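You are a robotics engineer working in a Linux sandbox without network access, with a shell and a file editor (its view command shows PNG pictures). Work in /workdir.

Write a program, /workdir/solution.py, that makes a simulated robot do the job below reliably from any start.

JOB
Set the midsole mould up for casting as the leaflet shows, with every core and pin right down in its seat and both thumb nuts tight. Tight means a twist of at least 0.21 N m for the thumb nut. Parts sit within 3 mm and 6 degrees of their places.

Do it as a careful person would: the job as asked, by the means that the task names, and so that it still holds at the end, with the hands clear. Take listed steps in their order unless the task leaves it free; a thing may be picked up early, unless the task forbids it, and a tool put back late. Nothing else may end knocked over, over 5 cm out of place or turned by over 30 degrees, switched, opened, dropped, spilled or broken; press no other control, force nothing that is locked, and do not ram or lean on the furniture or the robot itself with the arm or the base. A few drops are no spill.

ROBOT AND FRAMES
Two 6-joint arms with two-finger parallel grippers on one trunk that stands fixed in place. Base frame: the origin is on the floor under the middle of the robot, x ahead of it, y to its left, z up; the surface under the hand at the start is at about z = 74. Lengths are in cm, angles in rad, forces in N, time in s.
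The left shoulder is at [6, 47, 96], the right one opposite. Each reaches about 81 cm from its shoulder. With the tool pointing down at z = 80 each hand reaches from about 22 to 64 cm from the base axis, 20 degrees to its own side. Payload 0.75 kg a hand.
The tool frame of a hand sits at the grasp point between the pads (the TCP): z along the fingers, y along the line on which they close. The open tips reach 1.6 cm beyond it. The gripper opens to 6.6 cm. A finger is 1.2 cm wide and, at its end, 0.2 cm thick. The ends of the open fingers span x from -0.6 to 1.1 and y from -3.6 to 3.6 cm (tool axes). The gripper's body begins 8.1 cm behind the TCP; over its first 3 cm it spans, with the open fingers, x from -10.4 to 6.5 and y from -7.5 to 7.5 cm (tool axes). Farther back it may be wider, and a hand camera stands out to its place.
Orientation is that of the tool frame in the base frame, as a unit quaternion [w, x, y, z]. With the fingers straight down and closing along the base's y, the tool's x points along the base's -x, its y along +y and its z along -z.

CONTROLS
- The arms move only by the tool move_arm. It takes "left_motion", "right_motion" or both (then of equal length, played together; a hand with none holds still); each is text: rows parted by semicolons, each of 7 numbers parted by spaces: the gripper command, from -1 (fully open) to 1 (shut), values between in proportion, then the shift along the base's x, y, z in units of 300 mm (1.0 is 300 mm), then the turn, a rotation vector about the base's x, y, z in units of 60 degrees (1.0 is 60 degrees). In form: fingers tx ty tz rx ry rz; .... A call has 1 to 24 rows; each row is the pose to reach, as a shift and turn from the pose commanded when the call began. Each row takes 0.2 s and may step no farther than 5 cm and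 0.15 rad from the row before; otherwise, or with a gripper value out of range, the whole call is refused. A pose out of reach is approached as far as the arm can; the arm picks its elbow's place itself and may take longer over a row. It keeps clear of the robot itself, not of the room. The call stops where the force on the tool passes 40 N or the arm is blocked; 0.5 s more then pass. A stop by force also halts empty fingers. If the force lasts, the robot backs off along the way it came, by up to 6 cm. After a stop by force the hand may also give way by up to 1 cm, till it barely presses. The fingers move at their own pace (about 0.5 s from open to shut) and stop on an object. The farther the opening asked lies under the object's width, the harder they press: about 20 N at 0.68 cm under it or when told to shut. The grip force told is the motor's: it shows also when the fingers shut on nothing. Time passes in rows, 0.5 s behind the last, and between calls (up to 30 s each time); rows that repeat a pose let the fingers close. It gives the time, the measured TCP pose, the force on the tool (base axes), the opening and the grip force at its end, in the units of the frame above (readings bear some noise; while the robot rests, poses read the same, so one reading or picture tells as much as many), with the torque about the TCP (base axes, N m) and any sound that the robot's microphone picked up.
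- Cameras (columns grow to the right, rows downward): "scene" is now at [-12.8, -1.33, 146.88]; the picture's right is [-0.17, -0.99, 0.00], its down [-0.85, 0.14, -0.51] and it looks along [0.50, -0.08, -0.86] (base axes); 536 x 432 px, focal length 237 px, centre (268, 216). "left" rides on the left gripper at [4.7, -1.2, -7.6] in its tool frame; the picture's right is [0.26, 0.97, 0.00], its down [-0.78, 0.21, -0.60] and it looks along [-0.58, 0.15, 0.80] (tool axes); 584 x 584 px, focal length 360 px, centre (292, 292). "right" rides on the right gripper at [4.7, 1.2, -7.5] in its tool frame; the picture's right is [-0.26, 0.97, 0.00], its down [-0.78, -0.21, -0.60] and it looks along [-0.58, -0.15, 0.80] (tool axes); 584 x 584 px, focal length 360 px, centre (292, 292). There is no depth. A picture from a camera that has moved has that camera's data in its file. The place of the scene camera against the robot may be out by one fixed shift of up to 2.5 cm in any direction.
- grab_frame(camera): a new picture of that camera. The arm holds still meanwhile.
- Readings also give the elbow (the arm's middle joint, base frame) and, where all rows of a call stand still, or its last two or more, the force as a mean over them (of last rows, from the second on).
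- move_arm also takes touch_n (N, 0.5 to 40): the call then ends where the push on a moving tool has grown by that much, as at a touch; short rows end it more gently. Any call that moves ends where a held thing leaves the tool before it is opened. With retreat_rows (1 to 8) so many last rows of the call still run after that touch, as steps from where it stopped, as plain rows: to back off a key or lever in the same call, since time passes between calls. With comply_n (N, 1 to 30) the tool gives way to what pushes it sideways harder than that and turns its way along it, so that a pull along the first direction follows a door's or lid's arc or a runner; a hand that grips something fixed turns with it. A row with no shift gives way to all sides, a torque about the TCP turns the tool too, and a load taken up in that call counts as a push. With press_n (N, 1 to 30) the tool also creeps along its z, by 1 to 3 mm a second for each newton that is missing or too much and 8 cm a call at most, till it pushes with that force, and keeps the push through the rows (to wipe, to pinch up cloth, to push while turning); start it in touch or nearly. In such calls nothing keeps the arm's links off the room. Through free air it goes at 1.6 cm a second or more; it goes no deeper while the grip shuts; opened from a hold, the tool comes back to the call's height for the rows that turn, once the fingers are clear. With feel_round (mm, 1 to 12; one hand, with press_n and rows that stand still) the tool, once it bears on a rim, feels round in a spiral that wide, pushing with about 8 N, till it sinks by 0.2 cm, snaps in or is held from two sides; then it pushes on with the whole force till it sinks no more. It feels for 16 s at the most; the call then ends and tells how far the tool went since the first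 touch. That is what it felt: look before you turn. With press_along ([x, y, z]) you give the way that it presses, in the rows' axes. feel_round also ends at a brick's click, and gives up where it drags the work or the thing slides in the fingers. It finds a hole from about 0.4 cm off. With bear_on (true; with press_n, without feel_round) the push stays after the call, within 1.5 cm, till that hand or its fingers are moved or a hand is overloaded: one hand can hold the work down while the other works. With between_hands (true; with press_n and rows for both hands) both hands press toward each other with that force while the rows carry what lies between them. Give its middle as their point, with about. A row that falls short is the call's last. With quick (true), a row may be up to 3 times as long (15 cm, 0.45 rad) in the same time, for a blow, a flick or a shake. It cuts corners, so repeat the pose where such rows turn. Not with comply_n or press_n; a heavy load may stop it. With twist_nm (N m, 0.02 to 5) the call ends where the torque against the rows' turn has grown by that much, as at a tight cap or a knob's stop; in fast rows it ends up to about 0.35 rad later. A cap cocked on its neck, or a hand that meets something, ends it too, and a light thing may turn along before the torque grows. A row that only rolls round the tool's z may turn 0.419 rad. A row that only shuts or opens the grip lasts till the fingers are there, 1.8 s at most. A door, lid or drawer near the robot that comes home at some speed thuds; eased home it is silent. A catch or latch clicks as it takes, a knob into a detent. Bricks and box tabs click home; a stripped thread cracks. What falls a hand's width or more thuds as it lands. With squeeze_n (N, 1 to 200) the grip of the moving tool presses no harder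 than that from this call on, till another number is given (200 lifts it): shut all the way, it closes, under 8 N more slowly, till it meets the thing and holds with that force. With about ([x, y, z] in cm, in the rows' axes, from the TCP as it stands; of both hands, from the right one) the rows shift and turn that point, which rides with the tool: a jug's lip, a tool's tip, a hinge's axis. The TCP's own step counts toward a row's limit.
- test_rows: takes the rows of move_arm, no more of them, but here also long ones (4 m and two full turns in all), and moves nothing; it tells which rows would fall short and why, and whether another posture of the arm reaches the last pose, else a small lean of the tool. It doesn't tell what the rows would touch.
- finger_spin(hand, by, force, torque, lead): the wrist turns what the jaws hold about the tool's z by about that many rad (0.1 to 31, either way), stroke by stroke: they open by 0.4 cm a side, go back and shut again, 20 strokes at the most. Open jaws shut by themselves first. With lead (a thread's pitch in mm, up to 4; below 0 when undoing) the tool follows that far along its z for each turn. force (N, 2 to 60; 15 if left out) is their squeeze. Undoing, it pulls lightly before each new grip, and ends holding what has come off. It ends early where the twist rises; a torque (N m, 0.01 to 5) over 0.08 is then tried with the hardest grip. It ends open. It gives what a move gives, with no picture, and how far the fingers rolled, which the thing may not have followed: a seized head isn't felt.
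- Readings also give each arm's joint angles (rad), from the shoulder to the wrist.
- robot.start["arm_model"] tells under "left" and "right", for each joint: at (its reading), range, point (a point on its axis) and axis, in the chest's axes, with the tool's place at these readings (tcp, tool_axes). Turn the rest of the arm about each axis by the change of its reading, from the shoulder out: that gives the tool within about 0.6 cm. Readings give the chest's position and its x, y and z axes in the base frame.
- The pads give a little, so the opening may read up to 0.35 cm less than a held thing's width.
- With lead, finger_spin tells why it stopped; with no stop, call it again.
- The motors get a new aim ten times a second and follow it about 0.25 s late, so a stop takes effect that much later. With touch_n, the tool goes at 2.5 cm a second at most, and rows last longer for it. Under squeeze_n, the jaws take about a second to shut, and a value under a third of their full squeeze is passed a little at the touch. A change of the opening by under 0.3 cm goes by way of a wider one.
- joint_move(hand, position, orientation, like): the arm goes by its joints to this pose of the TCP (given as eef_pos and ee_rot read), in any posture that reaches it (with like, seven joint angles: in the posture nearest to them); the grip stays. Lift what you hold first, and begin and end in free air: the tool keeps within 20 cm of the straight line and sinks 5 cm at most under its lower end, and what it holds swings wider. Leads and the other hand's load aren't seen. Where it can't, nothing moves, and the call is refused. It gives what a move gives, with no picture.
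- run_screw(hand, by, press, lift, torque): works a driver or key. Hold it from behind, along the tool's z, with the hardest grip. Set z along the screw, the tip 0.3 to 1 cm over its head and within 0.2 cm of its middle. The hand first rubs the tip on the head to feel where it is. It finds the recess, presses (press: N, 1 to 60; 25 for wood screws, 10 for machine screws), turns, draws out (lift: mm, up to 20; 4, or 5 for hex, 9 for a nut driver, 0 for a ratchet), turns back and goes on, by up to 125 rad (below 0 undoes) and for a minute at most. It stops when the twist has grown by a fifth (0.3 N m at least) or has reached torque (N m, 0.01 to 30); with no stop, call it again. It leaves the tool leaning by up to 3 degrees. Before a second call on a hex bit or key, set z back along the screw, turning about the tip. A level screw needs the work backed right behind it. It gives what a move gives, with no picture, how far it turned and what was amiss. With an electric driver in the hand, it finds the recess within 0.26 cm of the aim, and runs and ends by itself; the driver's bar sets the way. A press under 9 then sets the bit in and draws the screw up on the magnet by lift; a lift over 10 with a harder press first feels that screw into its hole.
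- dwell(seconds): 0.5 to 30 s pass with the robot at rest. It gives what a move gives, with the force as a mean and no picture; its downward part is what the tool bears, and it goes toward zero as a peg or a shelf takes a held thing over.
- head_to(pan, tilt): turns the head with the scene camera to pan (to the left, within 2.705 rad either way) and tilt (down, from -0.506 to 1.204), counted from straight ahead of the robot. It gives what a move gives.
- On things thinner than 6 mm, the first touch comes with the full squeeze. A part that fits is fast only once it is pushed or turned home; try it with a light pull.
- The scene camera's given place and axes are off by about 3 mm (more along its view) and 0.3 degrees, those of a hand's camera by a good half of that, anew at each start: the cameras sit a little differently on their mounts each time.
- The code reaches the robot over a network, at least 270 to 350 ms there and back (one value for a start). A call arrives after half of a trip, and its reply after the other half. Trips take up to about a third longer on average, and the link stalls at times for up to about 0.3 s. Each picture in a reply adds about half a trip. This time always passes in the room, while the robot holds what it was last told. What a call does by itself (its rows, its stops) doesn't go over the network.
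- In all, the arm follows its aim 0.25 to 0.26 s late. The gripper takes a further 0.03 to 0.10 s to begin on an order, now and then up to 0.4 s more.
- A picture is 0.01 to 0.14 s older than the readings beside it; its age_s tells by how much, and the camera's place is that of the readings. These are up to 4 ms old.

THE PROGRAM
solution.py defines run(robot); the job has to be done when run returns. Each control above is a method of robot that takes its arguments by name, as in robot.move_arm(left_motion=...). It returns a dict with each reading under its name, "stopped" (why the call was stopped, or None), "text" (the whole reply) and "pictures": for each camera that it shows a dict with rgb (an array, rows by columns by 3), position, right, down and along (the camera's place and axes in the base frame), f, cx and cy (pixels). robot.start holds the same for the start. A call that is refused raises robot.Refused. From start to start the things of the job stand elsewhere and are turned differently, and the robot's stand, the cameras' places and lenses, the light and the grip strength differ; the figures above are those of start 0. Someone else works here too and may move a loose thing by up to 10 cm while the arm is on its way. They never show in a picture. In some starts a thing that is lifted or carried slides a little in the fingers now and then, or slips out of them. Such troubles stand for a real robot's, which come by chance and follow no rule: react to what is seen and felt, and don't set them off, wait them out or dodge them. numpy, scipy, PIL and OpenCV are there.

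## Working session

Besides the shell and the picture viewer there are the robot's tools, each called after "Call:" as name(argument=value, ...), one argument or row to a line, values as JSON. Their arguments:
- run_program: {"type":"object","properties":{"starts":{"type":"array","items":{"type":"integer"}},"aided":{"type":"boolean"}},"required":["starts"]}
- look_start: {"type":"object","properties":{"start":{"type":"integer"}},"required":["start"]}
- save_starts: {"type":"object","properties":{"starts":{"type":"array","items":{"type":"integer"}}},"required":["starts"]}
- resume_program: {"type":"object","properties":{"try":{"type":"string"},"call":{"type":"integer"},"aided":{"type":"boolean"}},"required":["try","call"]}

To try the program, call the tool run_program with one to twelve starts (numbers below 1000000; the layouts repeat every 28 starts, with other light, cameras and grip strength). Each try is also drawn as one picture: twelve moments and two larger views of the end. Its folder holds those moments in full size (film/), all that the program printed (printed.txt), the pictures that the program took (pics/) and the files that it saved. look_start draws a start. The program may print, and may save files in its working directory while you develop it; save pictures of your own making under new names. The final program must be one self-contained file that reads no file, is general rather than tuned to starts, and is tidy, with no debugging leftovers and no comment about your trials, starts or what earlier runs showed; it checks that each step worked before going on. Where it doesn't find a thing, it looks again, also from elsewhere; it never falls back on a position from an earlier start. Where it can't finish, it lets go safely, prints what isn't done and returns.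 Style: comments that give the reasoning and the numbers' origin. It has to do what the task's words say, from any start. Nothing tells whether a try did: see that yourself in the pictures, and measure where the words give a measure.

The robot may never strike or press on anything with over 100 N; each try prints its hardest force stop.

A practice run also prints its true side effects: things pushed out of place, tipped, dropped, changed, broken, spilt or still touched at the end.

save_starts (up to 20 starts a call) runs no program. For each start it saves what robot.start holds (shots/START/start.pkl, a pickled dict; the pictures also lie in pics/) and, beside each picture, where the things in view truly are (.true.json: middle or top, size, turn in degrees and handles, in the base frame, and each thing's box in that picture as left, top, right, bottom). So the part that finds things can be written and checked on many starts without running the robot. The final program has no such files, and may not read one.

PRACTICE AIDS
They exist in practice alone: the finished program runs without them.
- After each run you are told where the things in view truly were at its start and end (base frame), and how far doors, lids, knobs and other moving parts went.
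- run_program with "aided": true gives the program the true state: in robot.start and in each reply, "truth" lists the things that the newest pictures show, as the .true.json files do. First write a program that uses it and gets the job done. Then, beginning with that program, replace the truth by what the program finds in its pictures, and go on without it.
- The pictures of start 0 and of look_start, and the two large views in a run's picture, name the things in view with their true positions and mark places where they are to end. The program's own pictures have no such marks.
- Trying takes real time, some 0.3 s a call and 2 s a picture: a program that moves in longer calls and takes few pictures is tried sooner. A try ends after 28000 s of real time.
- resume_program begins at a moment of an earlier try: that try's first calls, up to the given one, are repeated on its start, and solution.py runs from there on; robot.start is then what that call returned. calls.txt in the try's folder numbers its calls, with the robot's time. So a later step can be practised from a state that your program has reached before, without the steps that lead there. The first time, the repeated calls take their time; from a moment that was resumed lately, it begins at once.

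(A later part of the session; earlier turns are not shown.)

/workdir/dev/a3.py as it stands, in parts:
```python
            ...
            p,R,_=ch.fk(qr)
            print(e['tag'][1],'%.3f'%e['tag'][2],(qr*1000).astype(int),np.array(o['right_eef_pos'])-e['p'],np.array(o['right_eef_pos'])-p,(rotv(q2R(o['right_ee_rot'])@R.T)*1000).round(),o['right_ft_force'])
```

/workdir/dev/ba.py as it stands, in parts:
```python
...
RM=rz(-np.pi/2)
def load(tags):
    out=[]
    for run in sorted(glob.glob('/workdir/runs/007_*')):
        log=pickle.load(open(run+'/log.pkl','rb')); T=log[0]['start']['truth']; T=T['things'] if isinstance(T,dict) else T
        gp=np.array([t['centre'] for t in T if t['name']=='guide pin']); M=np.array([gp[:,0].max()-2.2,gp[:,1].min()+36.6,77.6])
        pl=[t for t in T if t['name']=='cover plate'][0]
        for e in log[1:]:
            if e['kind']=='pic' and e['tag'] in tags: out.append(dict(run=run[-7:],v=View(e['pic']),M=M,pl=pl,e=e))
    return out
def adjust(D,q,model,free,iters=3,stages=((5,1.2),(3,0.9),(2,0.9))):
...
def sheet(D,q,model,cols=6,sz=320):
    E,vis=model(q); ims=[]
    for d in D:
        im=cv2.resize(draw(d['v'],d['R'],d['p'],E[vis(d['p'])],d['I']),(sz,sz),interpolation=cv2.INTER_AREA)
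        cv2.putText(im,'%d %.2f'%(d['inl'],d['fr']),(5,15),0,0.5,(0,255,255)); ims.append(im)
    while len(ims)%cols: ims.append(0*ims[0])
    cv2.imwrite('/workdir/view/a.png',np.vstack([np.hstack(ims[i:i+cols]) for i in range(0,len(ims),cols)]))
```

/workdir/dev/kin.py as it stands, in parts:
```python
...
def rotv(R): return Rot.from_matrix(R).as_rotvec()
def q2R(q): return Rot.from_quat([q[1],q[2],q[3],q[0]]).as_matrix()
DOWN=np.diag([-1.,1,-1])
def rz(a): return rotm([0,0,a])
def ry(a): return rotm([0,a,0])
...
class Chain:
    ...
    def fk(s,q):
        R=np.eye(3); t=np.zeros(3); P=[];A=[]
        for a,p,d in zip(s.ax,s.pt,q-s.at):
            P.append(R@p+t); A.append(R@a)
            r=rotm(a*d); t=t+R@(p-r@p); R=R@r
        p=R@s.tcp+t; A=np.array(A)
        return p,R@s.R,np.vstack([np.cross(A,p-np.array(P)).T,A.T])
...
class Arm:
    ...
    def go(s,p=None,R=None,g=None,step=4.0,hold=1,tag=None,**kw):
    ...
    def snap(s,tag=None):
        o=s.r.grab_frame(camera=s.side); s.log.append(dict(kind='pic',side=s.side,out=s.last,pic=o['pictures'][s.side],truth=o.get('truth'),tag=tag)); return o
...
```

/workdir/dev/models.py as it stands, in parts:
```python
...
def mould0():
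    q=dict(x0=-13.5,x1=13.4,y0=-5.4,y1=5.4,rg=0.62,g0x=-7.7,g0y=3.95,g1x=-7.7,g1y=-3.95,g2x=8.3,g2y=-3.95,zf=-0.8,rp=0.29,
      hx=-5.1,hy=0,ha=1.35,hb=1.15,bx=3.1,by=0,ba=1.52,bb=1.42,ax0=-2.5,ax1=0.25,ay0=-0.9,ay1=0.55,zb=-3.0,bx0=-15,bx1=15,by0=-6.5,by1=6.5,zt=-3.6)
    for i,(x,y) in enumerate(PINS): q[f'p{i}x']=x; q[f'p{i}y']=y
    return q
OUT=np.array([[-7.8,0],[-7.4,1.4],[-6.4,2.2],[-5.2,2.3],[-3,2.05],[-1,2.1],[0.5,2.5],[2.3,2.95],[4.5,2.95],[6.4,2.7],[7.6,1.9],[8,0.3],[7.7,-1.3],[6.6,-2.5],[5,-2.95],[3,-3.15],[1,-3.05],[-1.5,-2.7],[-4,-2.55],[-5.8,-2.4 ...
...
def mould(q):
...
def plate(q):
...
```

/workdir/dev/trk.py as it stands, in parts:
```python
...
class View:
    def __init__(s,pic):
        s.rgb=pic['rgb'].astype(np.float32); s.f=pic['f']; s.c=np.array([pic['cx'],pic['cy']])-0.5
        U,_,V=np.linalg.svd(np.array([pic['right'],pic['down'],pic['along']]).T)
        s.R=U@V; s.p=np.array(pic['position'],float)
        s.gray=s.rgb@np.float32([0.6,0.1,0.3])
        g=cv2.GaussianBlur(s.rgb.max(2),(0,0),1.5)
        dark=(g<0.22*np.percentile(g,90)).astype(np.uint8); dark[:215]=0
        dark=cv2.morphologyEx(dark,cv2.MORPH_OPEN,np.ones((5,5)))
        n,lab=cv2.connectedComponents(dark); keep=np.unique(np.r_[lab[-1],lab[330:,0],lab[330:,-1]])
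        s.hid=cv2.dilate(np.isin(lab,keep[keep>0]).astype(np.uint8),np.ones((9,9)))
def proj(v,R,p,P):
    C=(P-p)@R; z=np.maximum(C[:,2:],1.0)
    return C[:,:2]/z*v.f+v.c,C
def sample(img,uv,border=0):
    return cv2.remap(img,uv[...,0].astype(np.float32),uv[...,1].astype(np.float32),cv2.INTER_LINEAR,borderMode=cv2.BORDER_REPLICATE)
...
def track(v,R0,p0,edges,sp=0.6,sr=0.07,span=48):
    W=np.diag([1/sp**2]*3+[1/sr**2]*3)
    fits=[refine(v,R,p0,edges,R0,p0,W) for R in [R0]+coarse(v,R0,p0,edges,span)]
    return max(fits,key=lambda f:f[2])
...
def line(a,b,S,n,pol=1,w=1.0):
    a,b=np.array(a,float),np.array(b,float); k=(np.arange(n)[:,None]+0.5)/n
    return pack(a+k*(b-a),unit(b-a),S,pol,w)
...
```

View /workdir/view/a.png

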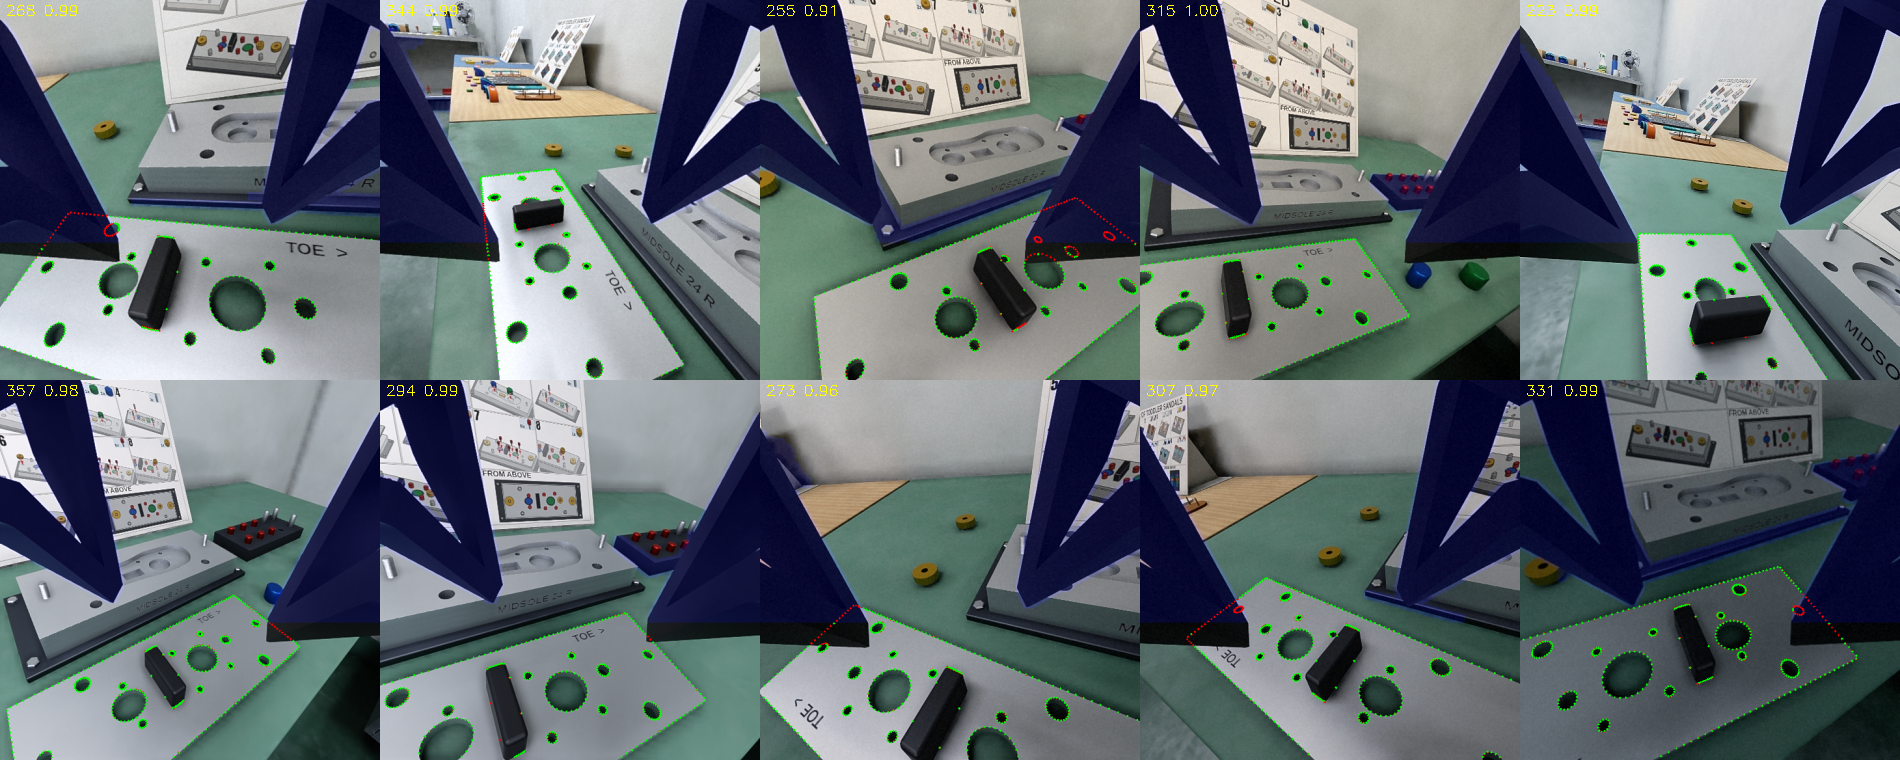

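```bash
cd /workdir/dev; sed -i 's/dark\[:215\]=0/dark[:170]=0/' trk.py; cat > ba2.py <<'E'
from ba import *
D=load(['mould']); q=mould0(); pq=json.load(open('plate.json'))
for k in pq:
    if k[0] in 'gp' or k in('hx','bx'): q[k]=pq[k]*1.0015
q.update(g0x=-7.8,g0y=3.9,g1x=-7.8,g1y=-3.9,g2x=8.2,g2y=-3.9,ax0=-2.6,ax1=0.1)
E,vis=mould(q)
for d in D:
    d['R0']=RM.T@d['v'].R; d['p0']=RM.T@(d['v'].p-d['M'])
    d['R'],d['p'],d['inl'],d['fr'],d['I']=track(d['v'],d['R0'],d['p0'],lambda p:E[vis(p)])
print([round(float(d['fr']),2) for d in D])
free=[k for k in q if k[0]!='g']+[f'o{i}' for i in range(len(OUT))]
q=adjust(D,q,mould,free,4,((14,2),(12,2)));q=adjust(D,q,mould,free,4,((8,1.5),(6,1.2)))
E,vis=mould(q)
for d in D: d['R'],d['p'],d['inl'],d['fr'],d['I']=track(d['v'],d['R0'],d['p0'],lambda p:E[vis(p)])
q=adjust(D,q,mould,free,4,((8,1.5),(6,1.2))); q=adjust(D,q,mould,free,4)
print({k:round(float(x),3) for k,x in q.items()}); json.dump(q,open('/workdir/dev/mould.json','w'))
print([round(float(d['fr']),2) for d in D]); sheet(D[::5],q,mould,5,380)
E
time python3 ba2.py
```

```text
[0.79, 0.79, 0.75, 0.77, 0.8, 0.74, 0.85, 0.71, 0.74, 0.73, 0.81, 0.79, 0.79, 0.72, 0.76, 0.85, 0.77, 0.8, 0.83, 0.77, 0.83, 0.79, 0.83, 0.84, 0.85, 0.79, 0.77, 0.8, 0.78, 0.73, 0.83, 0.85, 0.78, 0.72, 0.83, 0.84, 0.75, 0.82, 0.68, 0.8, 0.79, 0.81, 0.8, 0.83, 0.88, 0.85, 0.89, 0.81, 0.78, 0.81, 0.76, 0.79, 0.73, 0.82, 0.76, 0.73, 0.68, 0.85, 0.74, 0.77, 0.78, 0.73, 0.78, 0.77, 0.73, 0.77, 0.77, 0.71, 0.73, 0.75, 0.73, 0.74]
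0 16379 0.272
1 19376 0.211
2 19392 0.035
3 19388 0.014
0 19385 0.045
1 19959 0.021
2 20030 0.016
3 20050 0.012
0 20061 0.008
1 20067 0.008
2 20075 0.003
3 20076 0.004
0 20219 0.032
1 20234 0.017
2 20235 0.012
3 20233 0.01
{'x0': -13.508, 'x1': 13.516, 'y0': -5.508, 'y1': 5.513, 'rg': 0.618, 'g0x': -7.8, 'g0y': 3.9, 'g1x': -7.8, 'g1y': -3.9, 'g2x': 8.2, 'g2y': -3.9, 'zf': -0.806, 'rp': 0.284, 'hx': -5.199, 'hy': -0.005, 'ha': 1.343, 'hb': 1.14, 'bx': 2.9, 'by': -0.006, 'ba': 1.545, 'bb': 1.44, 'ax0': -2.753, 'ax1': -0.045, 'ay0': -0.956, 'ay1': 0.541, 'zb': -2.976, 'bx0': -15.481, 'bx1': 15.006, 'by0': -6.488, 'by1': 6.49, 'zt': -3.696, 'p0x': -5.0, 'p0y': 1.796, 'p1x': -5.004, 'p1y': -1.938, 'p2x': 0.6, 'p2y': 2.16, 'p3x': 0.598, 'p3y': -2.411, 'p4x': 4.701, 'p4y': 2.53, 'p5x': 4.699, 'p5y': -2.332, 'o0': 0.187, 'o1': 0.131, 'o2': 0.11, 'o3': -0.338, 'o4': -0.267, 'o5': 0.089, 'o6': 0.18, 'o7': -0.039, 'o8': -0.217, 'o9': -0.287, 'o10': 0.098, 'o11': -0.016, 'o12': -0.16, 'o13': -0.116, 'o14': -0.053, 'o15': -0.022, 'o16': -0.009, 'o17': 0.033, 'o18': 0.009, 'o19': 0.019, 'o20': 0.191}
[0.96, 0.97, 0.88, 0.95, 0.95, 0.97, 0.96, 0.96, 0.96, 0.95, 0.97, 0.97, 0.89, 0.94, 0.94, 0.97, 0.95, 0.96, 0.96, 0.98, 0.95, 0.95, 0.95, 0.96, 0.89, 0.92, 0.96, 0.97, 0.96, 0.96, 0.98, 0.97, 0.97, 0.94, 0.95, 0.95, 0.92, 0.96, 0.88, 0.95, 0.93, 0.96, 0.89, 0.95, 0.9, 0.95, 0.93, 0.94, 0.91, 0.97, 0.96, 0.97, 0.89, 0.96, 0.98, 0.96, 0.94, 0.97, 0.96, 0.98, 0.92, 0.97, 0.95, 0.97, 0.87, 0.96, 0.93, 0.94, 0.91, 0.96, 0.82, 0.95]
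real	0m42.045s
user	0m50.178s
sys	0m2.934s
```

View /workdir/view/a.png

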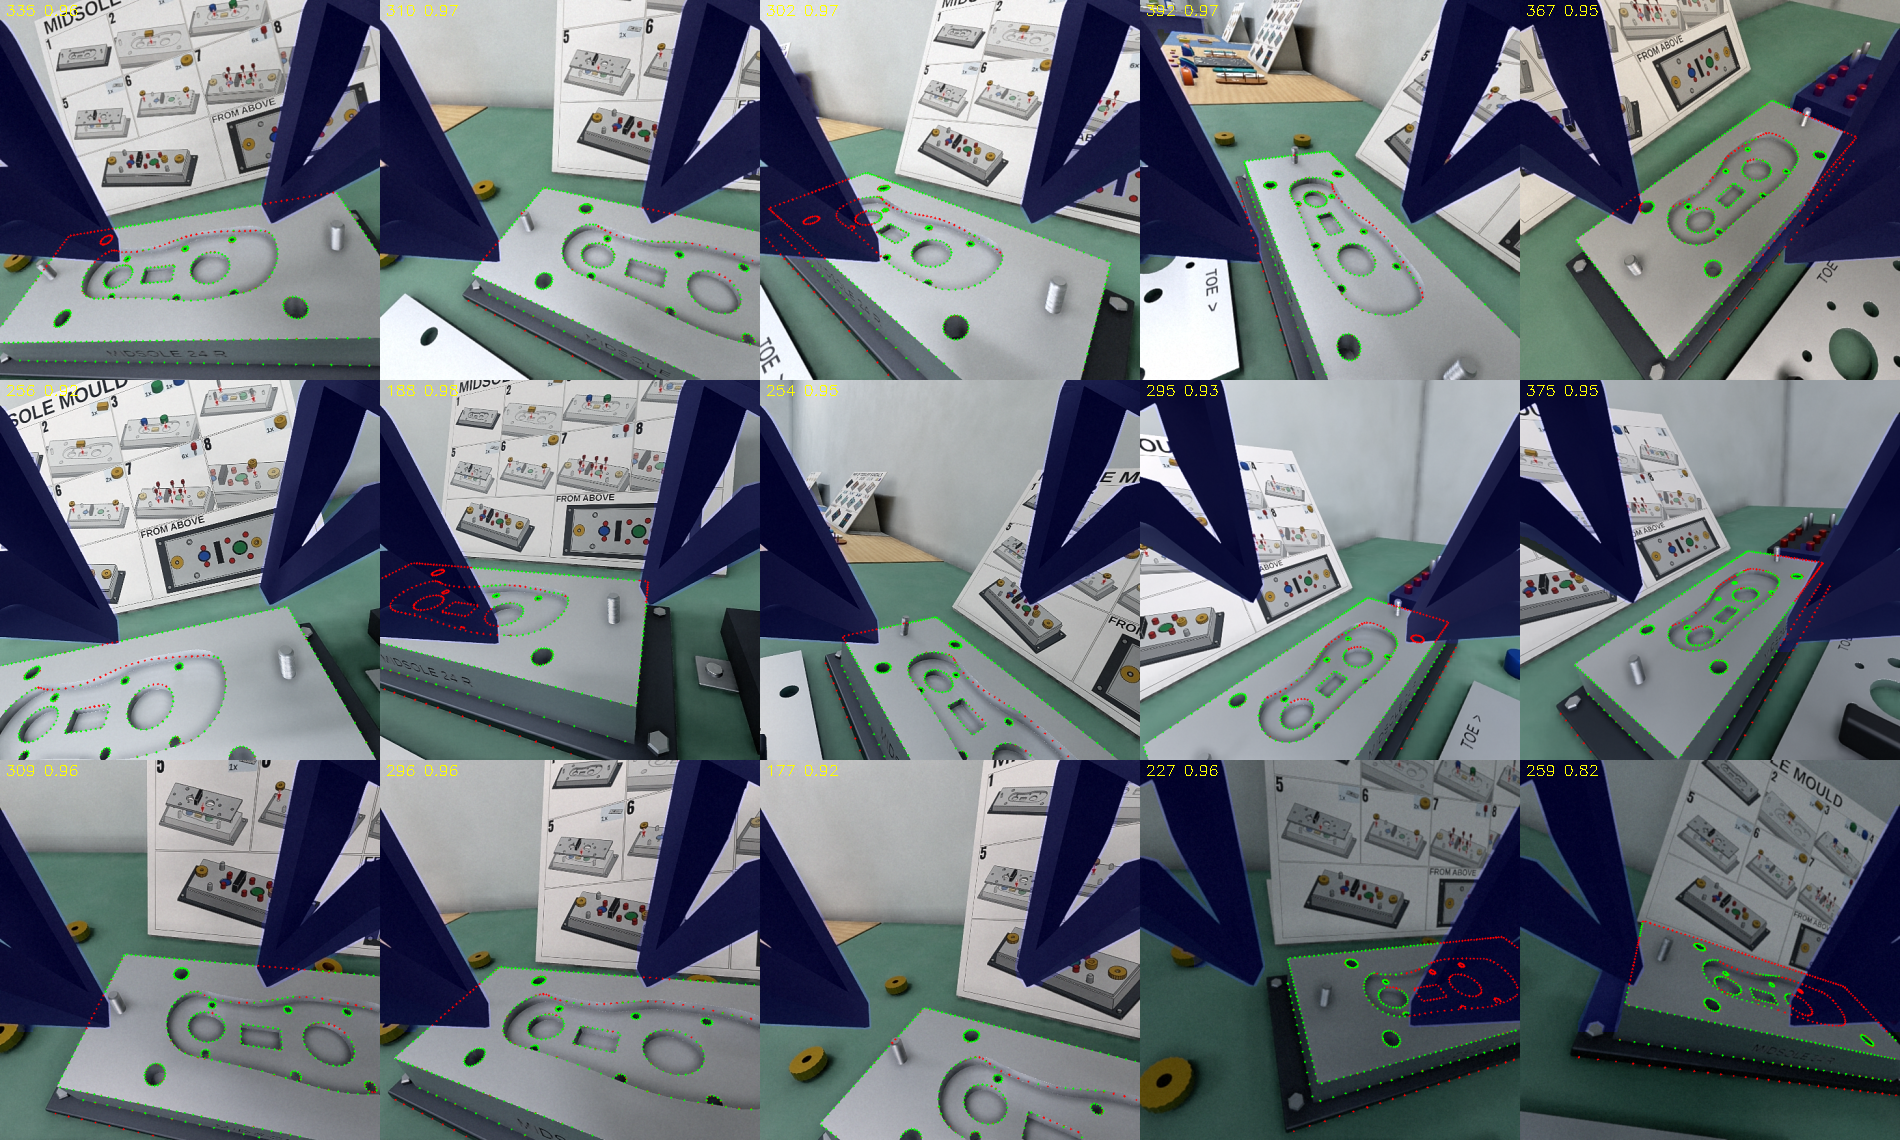

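```bash
cd /workdir/dev
cat > er1.py <<'E'
from ba import *
np.set_printoptions(precision=2,suppress=True,linewidth=200)
q=json.load(open('mould.json')); E,vis=mould(q)
D=load(['mould','plate','rack']); out=[]
for d in D:
    d['R0']=RM.T@d['v'].R; d['p0']=RM.T@(d['v'].p-d['M'])
    R,p,inl,fr,I=track(d['v'],d['R0'],d['p0'],lambda p:E[vis(p)])
    if fr<0.8 or inl<100: continue
    e=d['e']; s=e['side']; o=e['out']
    Rt=q2R(o[s+'_ee_rot']); pt=np.array(o[s+'_eef_pos']); Rw=RM@R; pw=RM@p+d['M']
    dR=Rw@d['v'].R.T; tcp=pw+dR@(pt-d['v'].p)
    sd=np.sqrt(np.diag(np.linalg.inv(I['H'])))
    out.append(dict(run=d['run'],side=s,q=np.array(o[s+'_joint angles'])[J],R=Rw,p=pw,R0=d['v'].R,p0=d['v'].p,H=I['H'],Rt=Rt,pt=pt,M=d['M']))
    if d['run'] in('_start0',): print(d['run'],s[0],out[-1]['q'],'dtcp',tcp-pt,'rot(base)',np.degrees(rotv(dR)),'rot(tool)',np.degrees(Rt.T@rotv(dR)),'sd %.2f %.2f'%(sd[:3].max(),np.degrees(sd[3:].max())))
pickle.dump(out,open('err.pkl','wb'))
import collections
for k in sorted({(o['run'],o['side']) for o in out}):
    O=[o for o in out if (o['run'],o['side'])==k]
    a=np.array([np.r_[o['p']+o['R']@o['R0'].T@(o['pt']-o['p0'])-o['pt'],np.degrees(rotv(o['R']@o['R0'].T))] for o in O]); print(k,len(O),a.mean(0),a.std(0))
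E
python3 er1.py
```

```text
_start0 r [ 0.76  0.42  1.76 -0.01  0.46  0.45] dtcp [ 0.77 -0.54 -0.4 ] rot(base) [-0.82  1.88  0.84] rot(tool) [-0.11  2.18 -0.4 ] sd 0.03 0.11
_start0 r [ 0.83  0.6   1.44 -0.01  0.83  0.46] dtcp [ 0.69 -0.53 -0.17] rot(base) [-0.46  2.32  1.27] rot(tool) [-0.69  2.44 -0.86] sd 0.06 0.16
_start0 r [0.6  0.74 1.03 0.   1.35 0.54] dtcp [ 0.48 -0.3  -0.08] rot(base) [0.62 2.45 1.8 ] rot(tool) [-0.8   2.44 -1.75] sd 0.18 0.53
_start0 r [ 0.72  0.73  1.1  -0.01  1.12  0.29] dtcp [ 0.53 -0.46 -0.17] rot(base) [0.05 2.48 1.65] rot(tool) [-1.33  2.31 -1.32] sd 0.07 0.24
_start0 r [ 0.91  0.54  1.49  0.    0.59 -0.34] dtcp [ 0.8  -0.74 -0.42] rot(base) [-1.04  1.85  1.05] rot(tool) [-1.82  1.44 -0.49] sd 0.06 0.16
_start0 r [ 0.87  0.68  1.21 -0.01  0.93  0.2 ] dtcp [ 0.65 -0.59 -0.2 ] rot(base) [-0.61  2.26  1.44] rot(tool) [-1.32  2.21 -0.96] sd 0.05 0.13
_start0 r [ 0.65  0.68  1.15  0.    1.34 -0.24] dtcp [ 0.42 -0.43 -0.05] rot(base) [0.62 2.89 1.71] rot(tool) [-2.62  1.34 -1.74] sd 0.11 0.34
_start0 r [0.74 0.66 1.35 0.01 0.91 0.41] dtcp [ 0.62 -0.46 -0.17] rot(base) [-0.12  2.44  1.34] rot(tool) [-0.88  2.47 -0.96] sd 0.03 0.12
_start0 r [ 0.87  0.66  1.32 -0.    0.72  0.49] dtcp [ 0.81 -0.57 -0.27] rot(base) [-0.78  2.01  1.22] rot(tool) [-0.41  2.34 -0.68] sd 0.05 0.12
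_start0 r [ 0.74  0.78  1.01 -0.    1.18  0.15] dtcp [ 0.55 -0.48 -0.14] rot(base) [0.01 2.57 1.73] rot(tool) [-1.69  2.18 -1.41] sd 0.07 0.22
_start0 r [ 0.7   0.42  1.83 -0.01  0.39 -0.21] dtcp [ 0.71 -0.62 -0.46] rot(base) [-0.76  1.98  0.77] rot(tool) [-1.39  1.75 -0.34] sd 0.03 0.11
_start0 r [ 0.74  0.7   1.07 -0.01  1.32 -0.06] dtcp [ 0.51 -0.49 -0.05] rot(base) [0.21 2.92 1.75] rot(tool) [-2.33  1.86 -1.66] sd 0.08 0.25
_start0 r [0.73 0.42 1.75 0.01 0.32 0.43] dtcp [ 0.86 -0.57 -0.48] rot(base) [-0.98  1.71  0.69] rot(tool) [ 0.15  2.07 -0.3 ] sd 0.07 0.22
_start0 r [ 0.79  0.69  1.38  0.    0.58 -0.12] dtcp [ 0.74 -0.62 -0.38] rot(base) [-0.8   1.95  1.06] rot(tool) [-1.45  1.78 -0.54] sd 0.03 0.12
_start0 r [ 0.69  0.86  0.96 -0.    1.27  0.31] dtcp [ 0.53 -0.38 -0.05] rot(base) [0.41 2.73 1.67] rot(tool) [-1.46  2.41 -1.59] sd 0.06 0.22
_start0 r [ 0.74  0.45  1.68  0.    0.64 -0.63] dtcp [ 0.61 -0.69 -0.38] rot(base) [-0.57  2.23  1.05] rot(tool) [-2.33  0.81 -0.57] sd 0.05 0.15
_start0 r [ 1.02  0.66  1.4  -0.    0.82  0.59] dtcp [ 0.8  -0.58 -0.13] rot(base) [-0.87  2.13  1.14] rot(tool) [-0.33  2.43 -0.75] sd 0.10 0.23
_start0 r [ 1.    0.38  1.72 -0.    0.74 -0.17] dtcp [ 0.7  -0.66 -0.2 ] rot(base) [-1.    2.17  1.01] rot(tool) [-1.85  1.72 -0.57] sd 0.13 0.22
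_start0 r [ 0.98  0.33  1.91 -0.01  0.49 -0.46] dtcp [ 0.77 -0.73 -0.32] rot(base) [-1.21  1.93  0.69] rot(tool) [-1.94  1.35 -0.27] sd 0.13 0.26
_start0 r [ 1.03  0.59  1.27 -0.    1.03 -0.09] dtcp [ 0.7  -0.71 -0.12] rot(base) [-0.9   2.39  1.51] rot(tool) [-2.07  1.83 -1.07] sd 0.16 0.32
_start0 l [1.1  0.61 1.34 0.   0.91 0.28] dtcp [ 0.64  0.14 -0.24] rot(base) [ 0.96 -0.82 -0.7 ] rot(tool) [-1.04  0.2   0.99] sd 0.15 0.23
_start0 l [0.94 0.47 1.66 0.01 0.76 0.18] dtcp [ 0.6   0.1  -0.27] rot(base) [ 1.01 -0.64 -0.92] rot(tool) [-0.91  0.27  1.17] sd 0.09 0.15
_start0 l [1.08 0.68 1.28 0.01 0.85 0.01] dtcp [ 0.65  0.08 -0.28] rot(base) [ 0.96 -0.9  -0.68] rot(tool) [-0.96  0.42  1.04] sd 0.08 0.18
_start0 l [1.02 0.42 1.85 0.03 0.3  0.31] dtcp [ 0.37 -0.01 -0.25] rot(base) [ 1.   -0.57 -0.87] rot(tool) [-0.55  0.41  1.28] sd 0.14 0.28
_start0 l [1.1  0.37 1.77 0.01 0.49 0.42] dtcp [ 0.55  0.06 -0.3 ] rot(base) [ 0.87 -0.68 -0.91] rot(tool) [-0.58  0.26  1.28] sd 0.15 0.26
_start0 l [ 0.83  0.7   1.26  0.01  0.8  -0.56] dtcp [ 0.58  0.06 -0.33] rot(base) [ 1.08 -0.72 -0.73] rot(tool) [-0.59  0.75  1.14] sd 0.03 0.13
_start0 l [ 0.85  0.7   1.36  0.01  0.65 -0.54] dtcp [ 0.55  0.04 -0.32] rot(base) [ 1.04 -0.66 -0.85] rot(tool) [-0.44  0.68  1.26] sd 0.03 0.10
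_start0 l [ 0.81  0.65  1.24  0.    1.12 -0.56] dtcp [ 0.65  0.11 -0.29] rot(base) [ 1.16 -0.77 -0.63] rot(tool) [-0.91  0.93  0.81] sd 0.05 0.15
_start0 l [0.9  0.79 1.11 0.01 0.92 0.58] dtcp [ 0.64  0.01 -0.32] rot(base) [ 1.1  -0.82 -0.65] rot(tool) [-1.06 -0.29  1.05] sd 0.04 0.10
_start0 l [ 0.87  1.01  0.56  0.01  1.54 -0.2 ] dtcp [ 0.73  0.08 -0.27] rot(base) [ 1.14 -0.89 -0.24] rot(tool) [-1.32  0.58  0.29] sd 0.04 0.15
_start0 l [0.84 0.67 1.44 0.01 0.48 0.02] dtcp [ 0.49 -0.04 -0.34] rot(base) [ 1.01 -0.61 -0.91] rot(tool) [-0.5   0.34  1.36] sd 0.03 0.10
_start0 l [ 0.78  0.63  1.34  0.01  0.83 -0.13] dtcp [ 0.59  0.02 -0.32] rot(base) [ 1.12 -0.65 -0.75] rot(tool) [-0.88  0.45  1.13] sd 0.04 0.16
_start0 l [ 0.84  0.59  1.36  0.01  0.86 -0.5 ] dtcp [ 0.61  0.09 -0.31] rot(base) [ 1.11 -0.71 -0.72] rot(tool) [-0.7   0.78  1.08] sd 0.04 0.13
('_start0', 'left') 13 [ 0.59  0.06 -0.3   1.04 -0.73 -0.74] [0.09 0.05 0.03 0.08 0.1  0.17]
('_start0', 'right') 20 [ 0.66 -0.56 -0.23 -0.45  2.27  1.27] [0.12 0.12 0.14 0.57 0.34 0.36]
('_start4', 'left') 10 [ 0.24 -0.91 -0.1  -1.16 -2.42 -0.47] [0.13 0.09 0.17 0.27 0.23 0.23]
('_start4', 'right') 16 [ 0.81 -0.12 -0.48 -1.18 -0.56 -0.36] [0.04 0.09 0.02 0.18 0.18 0.2 ]
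('start11', 'left') 13 [ 0.4  -0.14 -0.15 -0.6   0.18  0.43] [0.04 0.03 0.02 0.06 0.09 0.05]
('start11', 'right') 20 [ 0.12  0.6   0.15  1.7  -2.1  -0.71] [0.1  0.06 0.14 0.29 0.26 0.16]
```

```bash
cd /workdir/dev; cat > er2.py <<'E'
from ba import *
np.set_printoptions(precision=2,suppress=True,linewidth=200)
out=pickle.load(open('err.pkl','rb'))
st=pickle.load(open('../shots/0/start.pkl','rb'))
B=np.kron(np.eye(2),RM)
for k in sorted({(o['run'],o['side']) for o in out}):
    O=[o for o in out if (o['run'],o['side'])==k]; ch=Chain(st,k[1])
    A=[];Y=[];Ws=[]
    for o in O:
        p,R,Jm=ch.fk(o['q']); Jc=Jm.copy(); Jc[:3]+=np.cross(Jm[3:].T,o['p0']-p).T
        a=np.hstack([Jc,np.kron(np.eye(2),o['R0']),np.eye(6)[:,:3]])
        y=np.r_[o['p']-o['p0'],rotv(o['R']@o['R0'].T)]
        C=B@np.linalg.inv(o['H'])@B.T*0.3+np.diag([0.03**2]*3+[0.001**2]*3)
        A.append(a);Y.append(y);Ws.append(np.linalg.inv(C))
    P0=np.diag(1/np.array([0.04]*6+[0.2]*3+[0.003]*3+[0.03,0.03,0.3])**2)
    H=P0+sum(a.T@w@a for a,w in zip(A,Ws)); x=np.linalg.solve(H,sum(a.T@w@y for a,w,y in zip(A,Ws,Y)))
    r=np.array([y-a@x for a,y in zip(A,Y)])
    rt=np.array([e[:3]+np.cross(e[3:],o['pt']-o['p0']) for e,o in zip(r,O)])
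    print(k,'dq deg',np.degrees(x[:6]),'cam',x[6:9],np.degrees(x[9:12]),'base',x[12:]); print('    res tcp',rt.std(0),'max',np.abs(rt).max(0),'rot',np.degrees(r[:,3:].std(0)), ' sd dq',np.degrees(np.sqrt(np.diag(np.linalg.inv(H)))[:6]))
E
python3 er2.py
```

```text
('_start0', 'left') dq deg [-0.02  0.44 -0.41 -1.26  0.2  -0.26] cam [0.08 0.14 0.05] [0.12 0.03 0.03] base [ 0.16 -0.07 -0.16]
    res tcp [0.04 0.09 0.04] max [0.11 0.19 0.09] rot [0.06 0.09 0.06]  sd dq [0.04 0.13 0.14 0.05 0.15 0.18]
('_start0', 'right') dq deg [-1.27  0.87 -1.63  1.97  2.6  -3.3 ] cam [ 0.12  0.29 -0.38] [0.25 0.39 0.26] base [ 0.4  -0.01 -0.53]
    res tcp [0.03 0.13 0.05] max [0.09 0.27 0.09] rot [0.2  0.17 0.05]  sd dq [0.04 0.11 0.13 0.04 0.11 0.18]
('_start4', 'left') dq deg [ 0.78  0.36 -0.36 -1.49 -2.36  0.91] cam [ 0.04 -0.    0.05] [-0.13 -0.02 -0.02] base [-0.06  0.01 -0.24]
    res tcp [0.04 0.06 0.04] max [0.14 0.14 0.11] rot [0.06 0.05 0.06]  sd dq [0.06 0.12 0.13 0.07 0.16 0.19]
('_start4', 'right') dq deg [-0.06  0.61 -0.87 -1.41  0.57  0.77] cam [-0.05  0.25  0.12] [ 0.05 -0.13 -0.08] base [ 0.14  0.09 -0.42]
    res tcp [0.03 0.06 0.04] max [0.05 0.14 0.09] rot [0.06 0.1  0.02]  sd dq [0.04 0.11 0.12 0.05 0.13 0.18]
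('start11', 'left') dq deg [-0.19  0.35 -0.67  0.31 -0.13  0.22] cam [ 0.06 -0.09  0.08] [ 0.17 -0.09 -0.08] base [ 0.04 -0.02 -0.1 ]
    res tcp [0.02 0.03 0.03] max [0.04 0.04 0.07] rot [0.02 0.05 0.03]  sd dq [0.04 0.14 0.16 0.07 0.17 0.19]
('start11', 'right') dq deg [ 0.36 -0.08  0.55 -0.7  -3.06  1.51] cam [ 0.1  -0.01 -0.17] [-0.09  0.11  0.09] base [-0.13 -0.03 -0.13]
    res tcp [0.03 0.04 0.04] max [0.06 0.09 0.1 ] rot [0.03 0.05 0.05]  sd dq [0.03 0.1  0.11 0.05 0.12 0.18]
```

```bash
cd /workdir
cat > dev/e5.py <<'E'
def run(robot):
    log=[dict(kind='start',start=robot.start)]
    L=Arm(robot,'left',log); R=Arm(robot,'right',log)
    L.go([32,25,100])
    Rl=rz(-np.pi/2)@ry(-0.92)@rz(-0.26)@DOWN
    L.go([35,14,98],Rl)
    R.go([35,-10,91],DOWN,hold=3)
    for yaw,g in [(0,-1),(0,0.6),(np.pi/2,0.6),(np.pi/2,-1),(np.pi*0.99,-1)]:
        R.go(R=rz(yaw)@DOWN,g=g,hold=4); L.last=R.last; L.snap('grip')
    R.go([35,-10,97],rz(np.pi/2)@DOWN,g=0.6,hold=4); L.last=R.last; L.snap('grip')
    R.go(R=DOWN,hold=4); L.last=R.last; L.snap('grip')
    for g in np.arange(-1,1.01,0.2):
        o=R.go(g=g,hold=4); print(round(g,2),o['right_width'],o['right_gripper_force'])
    pickle.dump(log,open('log.pkl','wb'))
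E
cat dev/kin.py dev/e5.py > solution.py
```

```text
(no output)
```

Call:
run_program(
  starts=[11],
  aided=true,
)

```text
start 11: the program ran to its end; ended at 58 s after 28 calls; force stops 0; side effects: none; picture: runs/008_start11/film.png
truly, at the start (base frame, cm): core pin middle [56.8, -28.4, 76.0], turned -90.0 degrees; core pin middle [61.2, -28.4, 76.0], turned -90.0 degrees; core pin middle [56.8, -32.2, 76.0], turned -90.0 degrees; core pin middle [61.2, -32.2, 76.0], turned -90.0 degrees; core pin middle [56.8, -36.0, 76.0], turned -90.0 degrees; core pin middle [61.2, -36.0, 76.0], turned -90.0 degrees; sprue bush middle [46.8, -44.4, 75.1], turned -150.0 degrees; guide pin middle [61.2, -39.8, 77.0], turned -90.0 degrees; guide pin middle [56.8, -43.6, 77.0], turned -90.0 degrees; guide pin middle [61.2, -43.6, 77.0], turned -90.0 degrees; heel core middle [46.0, -21.1, 75.1], turned 154.0 degrees; ball core middle [47.6, -34.6, 75.1], turned -114.0 degrees; arch core middle [41.3, -35.3, 74.6], turned -63.0 degrees; cover plate middle [44.5, -2.8, 75.6], turned -92.0 degrees; thumb nut middle [51.0, 25.1, 74.7], turned 158.0 degrees; thumb nut middle [55.4, 17.2, 74.7], turned 77.0 degrees
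truly, at the end (base frame, cm): core pin middle [56.8, -28.4, 76.0], turned -90.0 degrees; core pin middle [61.2, -28.4, 76.0], turned -90.0 degrees; core pin middle [56.8, -32.2, 76.0], turned -90.0 degrees; core pin middle [61.2, -32.2, 76.0], turned -90.0 degrees; core pin middle [56.8, -36.0, 76.0], turned -90.0 degrees; core pin middle [61.2, -36.0, 76.0], turned -90.0 degrees; sprue bush middle [46.8, -44.4, 75.1], turned -150.0 degrees; guide pin middle [61.2, -39.8, 77.0], turned -90.0 degrees; guide pin middle [56.8, -43.6, 77.0], turned -90.0 degrees; guide pin middle [61.2, -43.6, 77.0], turned -90.0 degrees; heel core middle [46.0, -21.1, 75.1], turned 154.0 degrees; ball core middle [47.6, -34.6, 75.1], turned -114.0 degrees; arch core middle [41.3, -35.3, 74.6], turned -63.0 degrees; cover plate middle [44.5, -2.8, 75.6], turned -92.0 degrees; thumb nut middle [55.4, 17.2, 74.7], turned 77.0 degrees
-1.0 6.6 0.1
-0.8 6.01 0.1
-0.6 5.28 0.1
-0.4 4.59 0.0
-0.2 3.99 0.0
-0.0 3.3 0.0
0.2 2.71 0.1
0.4 1.98 0.0
0.6 1.29 0.0
0.8 0.59 0.0
1.0 0.0 17.7
```

```bash
cd /workdir; cat > dev/g1.py <<'E'
import sys; sys.path.insert(0,'/workdir/dev')
from trk import *
from kin import q2R
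import pickle,glob
log=pickle.load(open(glob.glob('/workdir/runs/008*')[0]+'/log.pkl','rb')); ims=[]
P=[e for e in log if e['kind']=='pic']
for e,ax in zip([P[i] for i in (1,2,3,6)],(0,1,1,0)):
    v=View(e['pic']); o=e['out']; Rt=q2R(o['right_ee_rot']); pt=np.array(o['right_eef_pos']); S=20
    A,Z=np.meshgrid(np.arange(24*S)/S-12,np.arange(26*S)/S-22)
    X=np.zeros(A.shape+(3,)); X[...,ax]=A; X[...,2]=Z
    uv,_=proj(v,v.R,v.p,X.reshape(-1,3)@Rt.T+pt); r=sample(v.rgb,uv.reshape(A.shape+(2,)))[...,::-1]
    r=np.clip(255*(r/255)**0.55,0,255).astype(np.uint8).copy()
    for a in range(-12,12,2): cv2.line(r,((a+12)*S,0),((a+12)*S,26*S),(0,200,200),1); cv2.putText(r,str(a),((a+12)*S+2,10),0,0.35,(0,0,255))
    for a in range(-22,4,2): cv2.line(r,(0,(a+22)*S),(24*S,(a+22)*S),(0,200,200),1); cv2.putText(r,str(a),(2,(a+22)*S-2),0,0.35,(0,0,255))
    print(Rt.T@(v.p-pt),o['right_width']); ims.append(r)
cv2.imwrite('/workdir/view/a.png',np.hstack(ims))
E
python3 dev/g1.py
```

```text
[ 0.19902211 33.54980908 -9.02724217] 1.35
[-33.40524493   0.28349294  -9.1840755 ] 1.35
[-33.37540239   0.14913147  -9.21455778] 6.6
[-0.29908047 33.1602625  -4.58708422] 1.35
```

View /workdir/view/a.png

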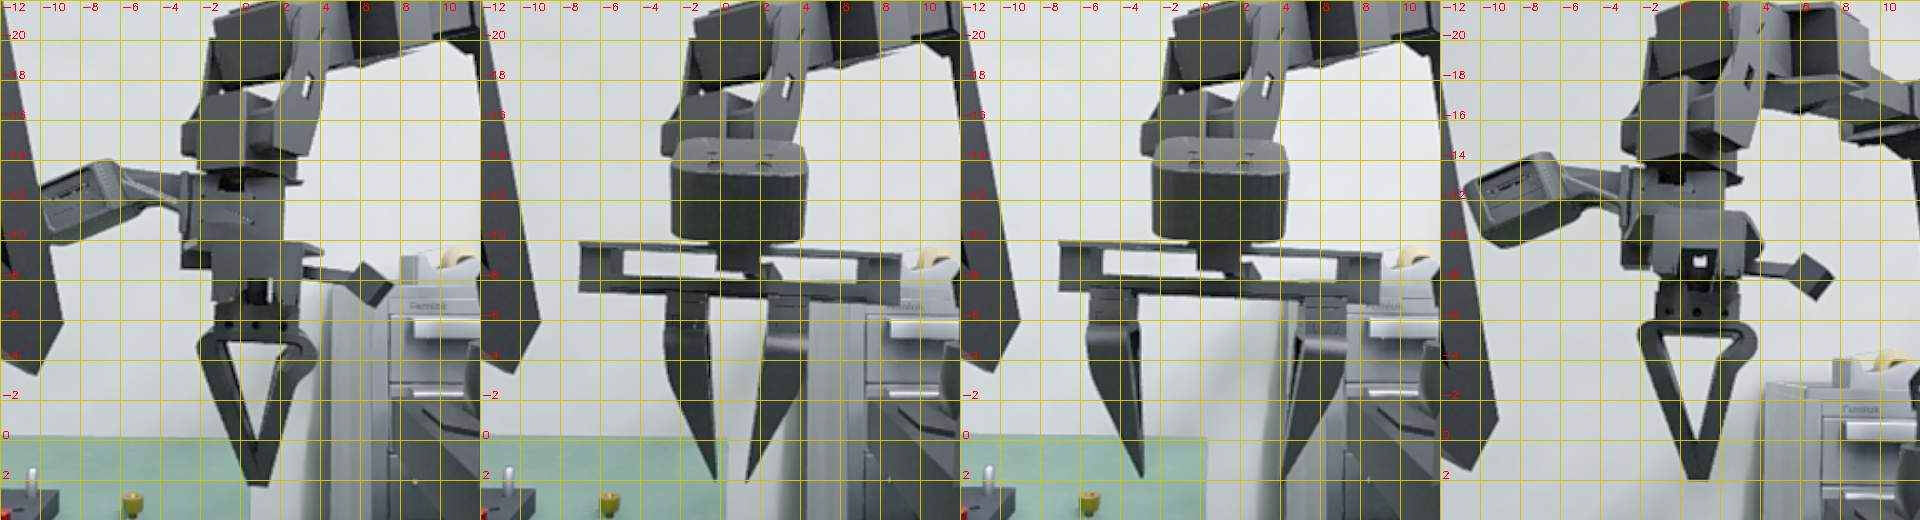

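```bash
cd /workdir
cat > dev/g2.py <<'E'
import sys; sys.path.insert(0,'/workdir/dev')
from trk import *
from kin import q2R
import pickle,glob
log=pickle.load(open(glob.glob('/workdir/runs/008*')[0]+'/log.pkl','rb')); ims=[]
P=[e for e in log if e['kind']=='pic']
for e,ax,dep,off in zip([P[i] for i in (6,2)],(0,1),(0.7,0),((0.9,0.42),(0.55,0.5))):
    v=View(e['pic']); o=e['out']; Rt=q2R(o['right_ee_rot']); pt=np.array(o['right_eef_pos']); S=50
    A,Z=np.meshgrid(np.arange(14*S)/S-7,np.arange(13*S)/S-10)
    X=np.zeros(A.shape+(3,)); X[...,ax]=A+off[0]; X[...,2]=Z+off[1]; X[...,1-ax]=dep
    uv,_=proj(v,v.R,v.p,X.reshape(-1,3)@Rt.T+pt); r=sample(v.rgb,uv.reshape(A.shape+(2,)))[...,::-1]
    r=np.clip(255*(r/255)**0.55,0,255).astype(np.uint8).copy()
    for a in range(-7,7): cv2.line(r,((a+7)*S,0),((a+7)*S,26*S),(0,200,200),1); cv2.putText(r,str(a),((a+7)*S+2,10),0,0.4,(0,0,255))
    for a in range(-10,3): cv2.line(r,(0,(a+10)*S),(24*S,(a+10)*S),(0,200,200),1); cv2.putText(r,str(a),(2,(a+10)*S-2),0,0.4,(0,0,255))
    ims.append(r)
a=np.hstack(ims)
log=pickle.load(open('/workdir/runs/007_start11/log.pkl','rb'))
P=[e for e in log if e['kind']=='pic' and e['tag']=='fingers' and e['side']=='right']
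b=np.hstack([cv2.resize(np.uint8(255*(P[i]['pic']['rgb'][::-1,::-1,::-1]/255)**0.5),(467,467)) for i in (1,3,4)])[:,:1400]
print([P[i]['out']['right_width'] for i in (1,3,4)])
cv2.imwrite('/workdir/view/a.png',np.vstack([a,b]))
E
python3 dev/g2.py
```

```text
[4.59, 2.31, 1.29]
```

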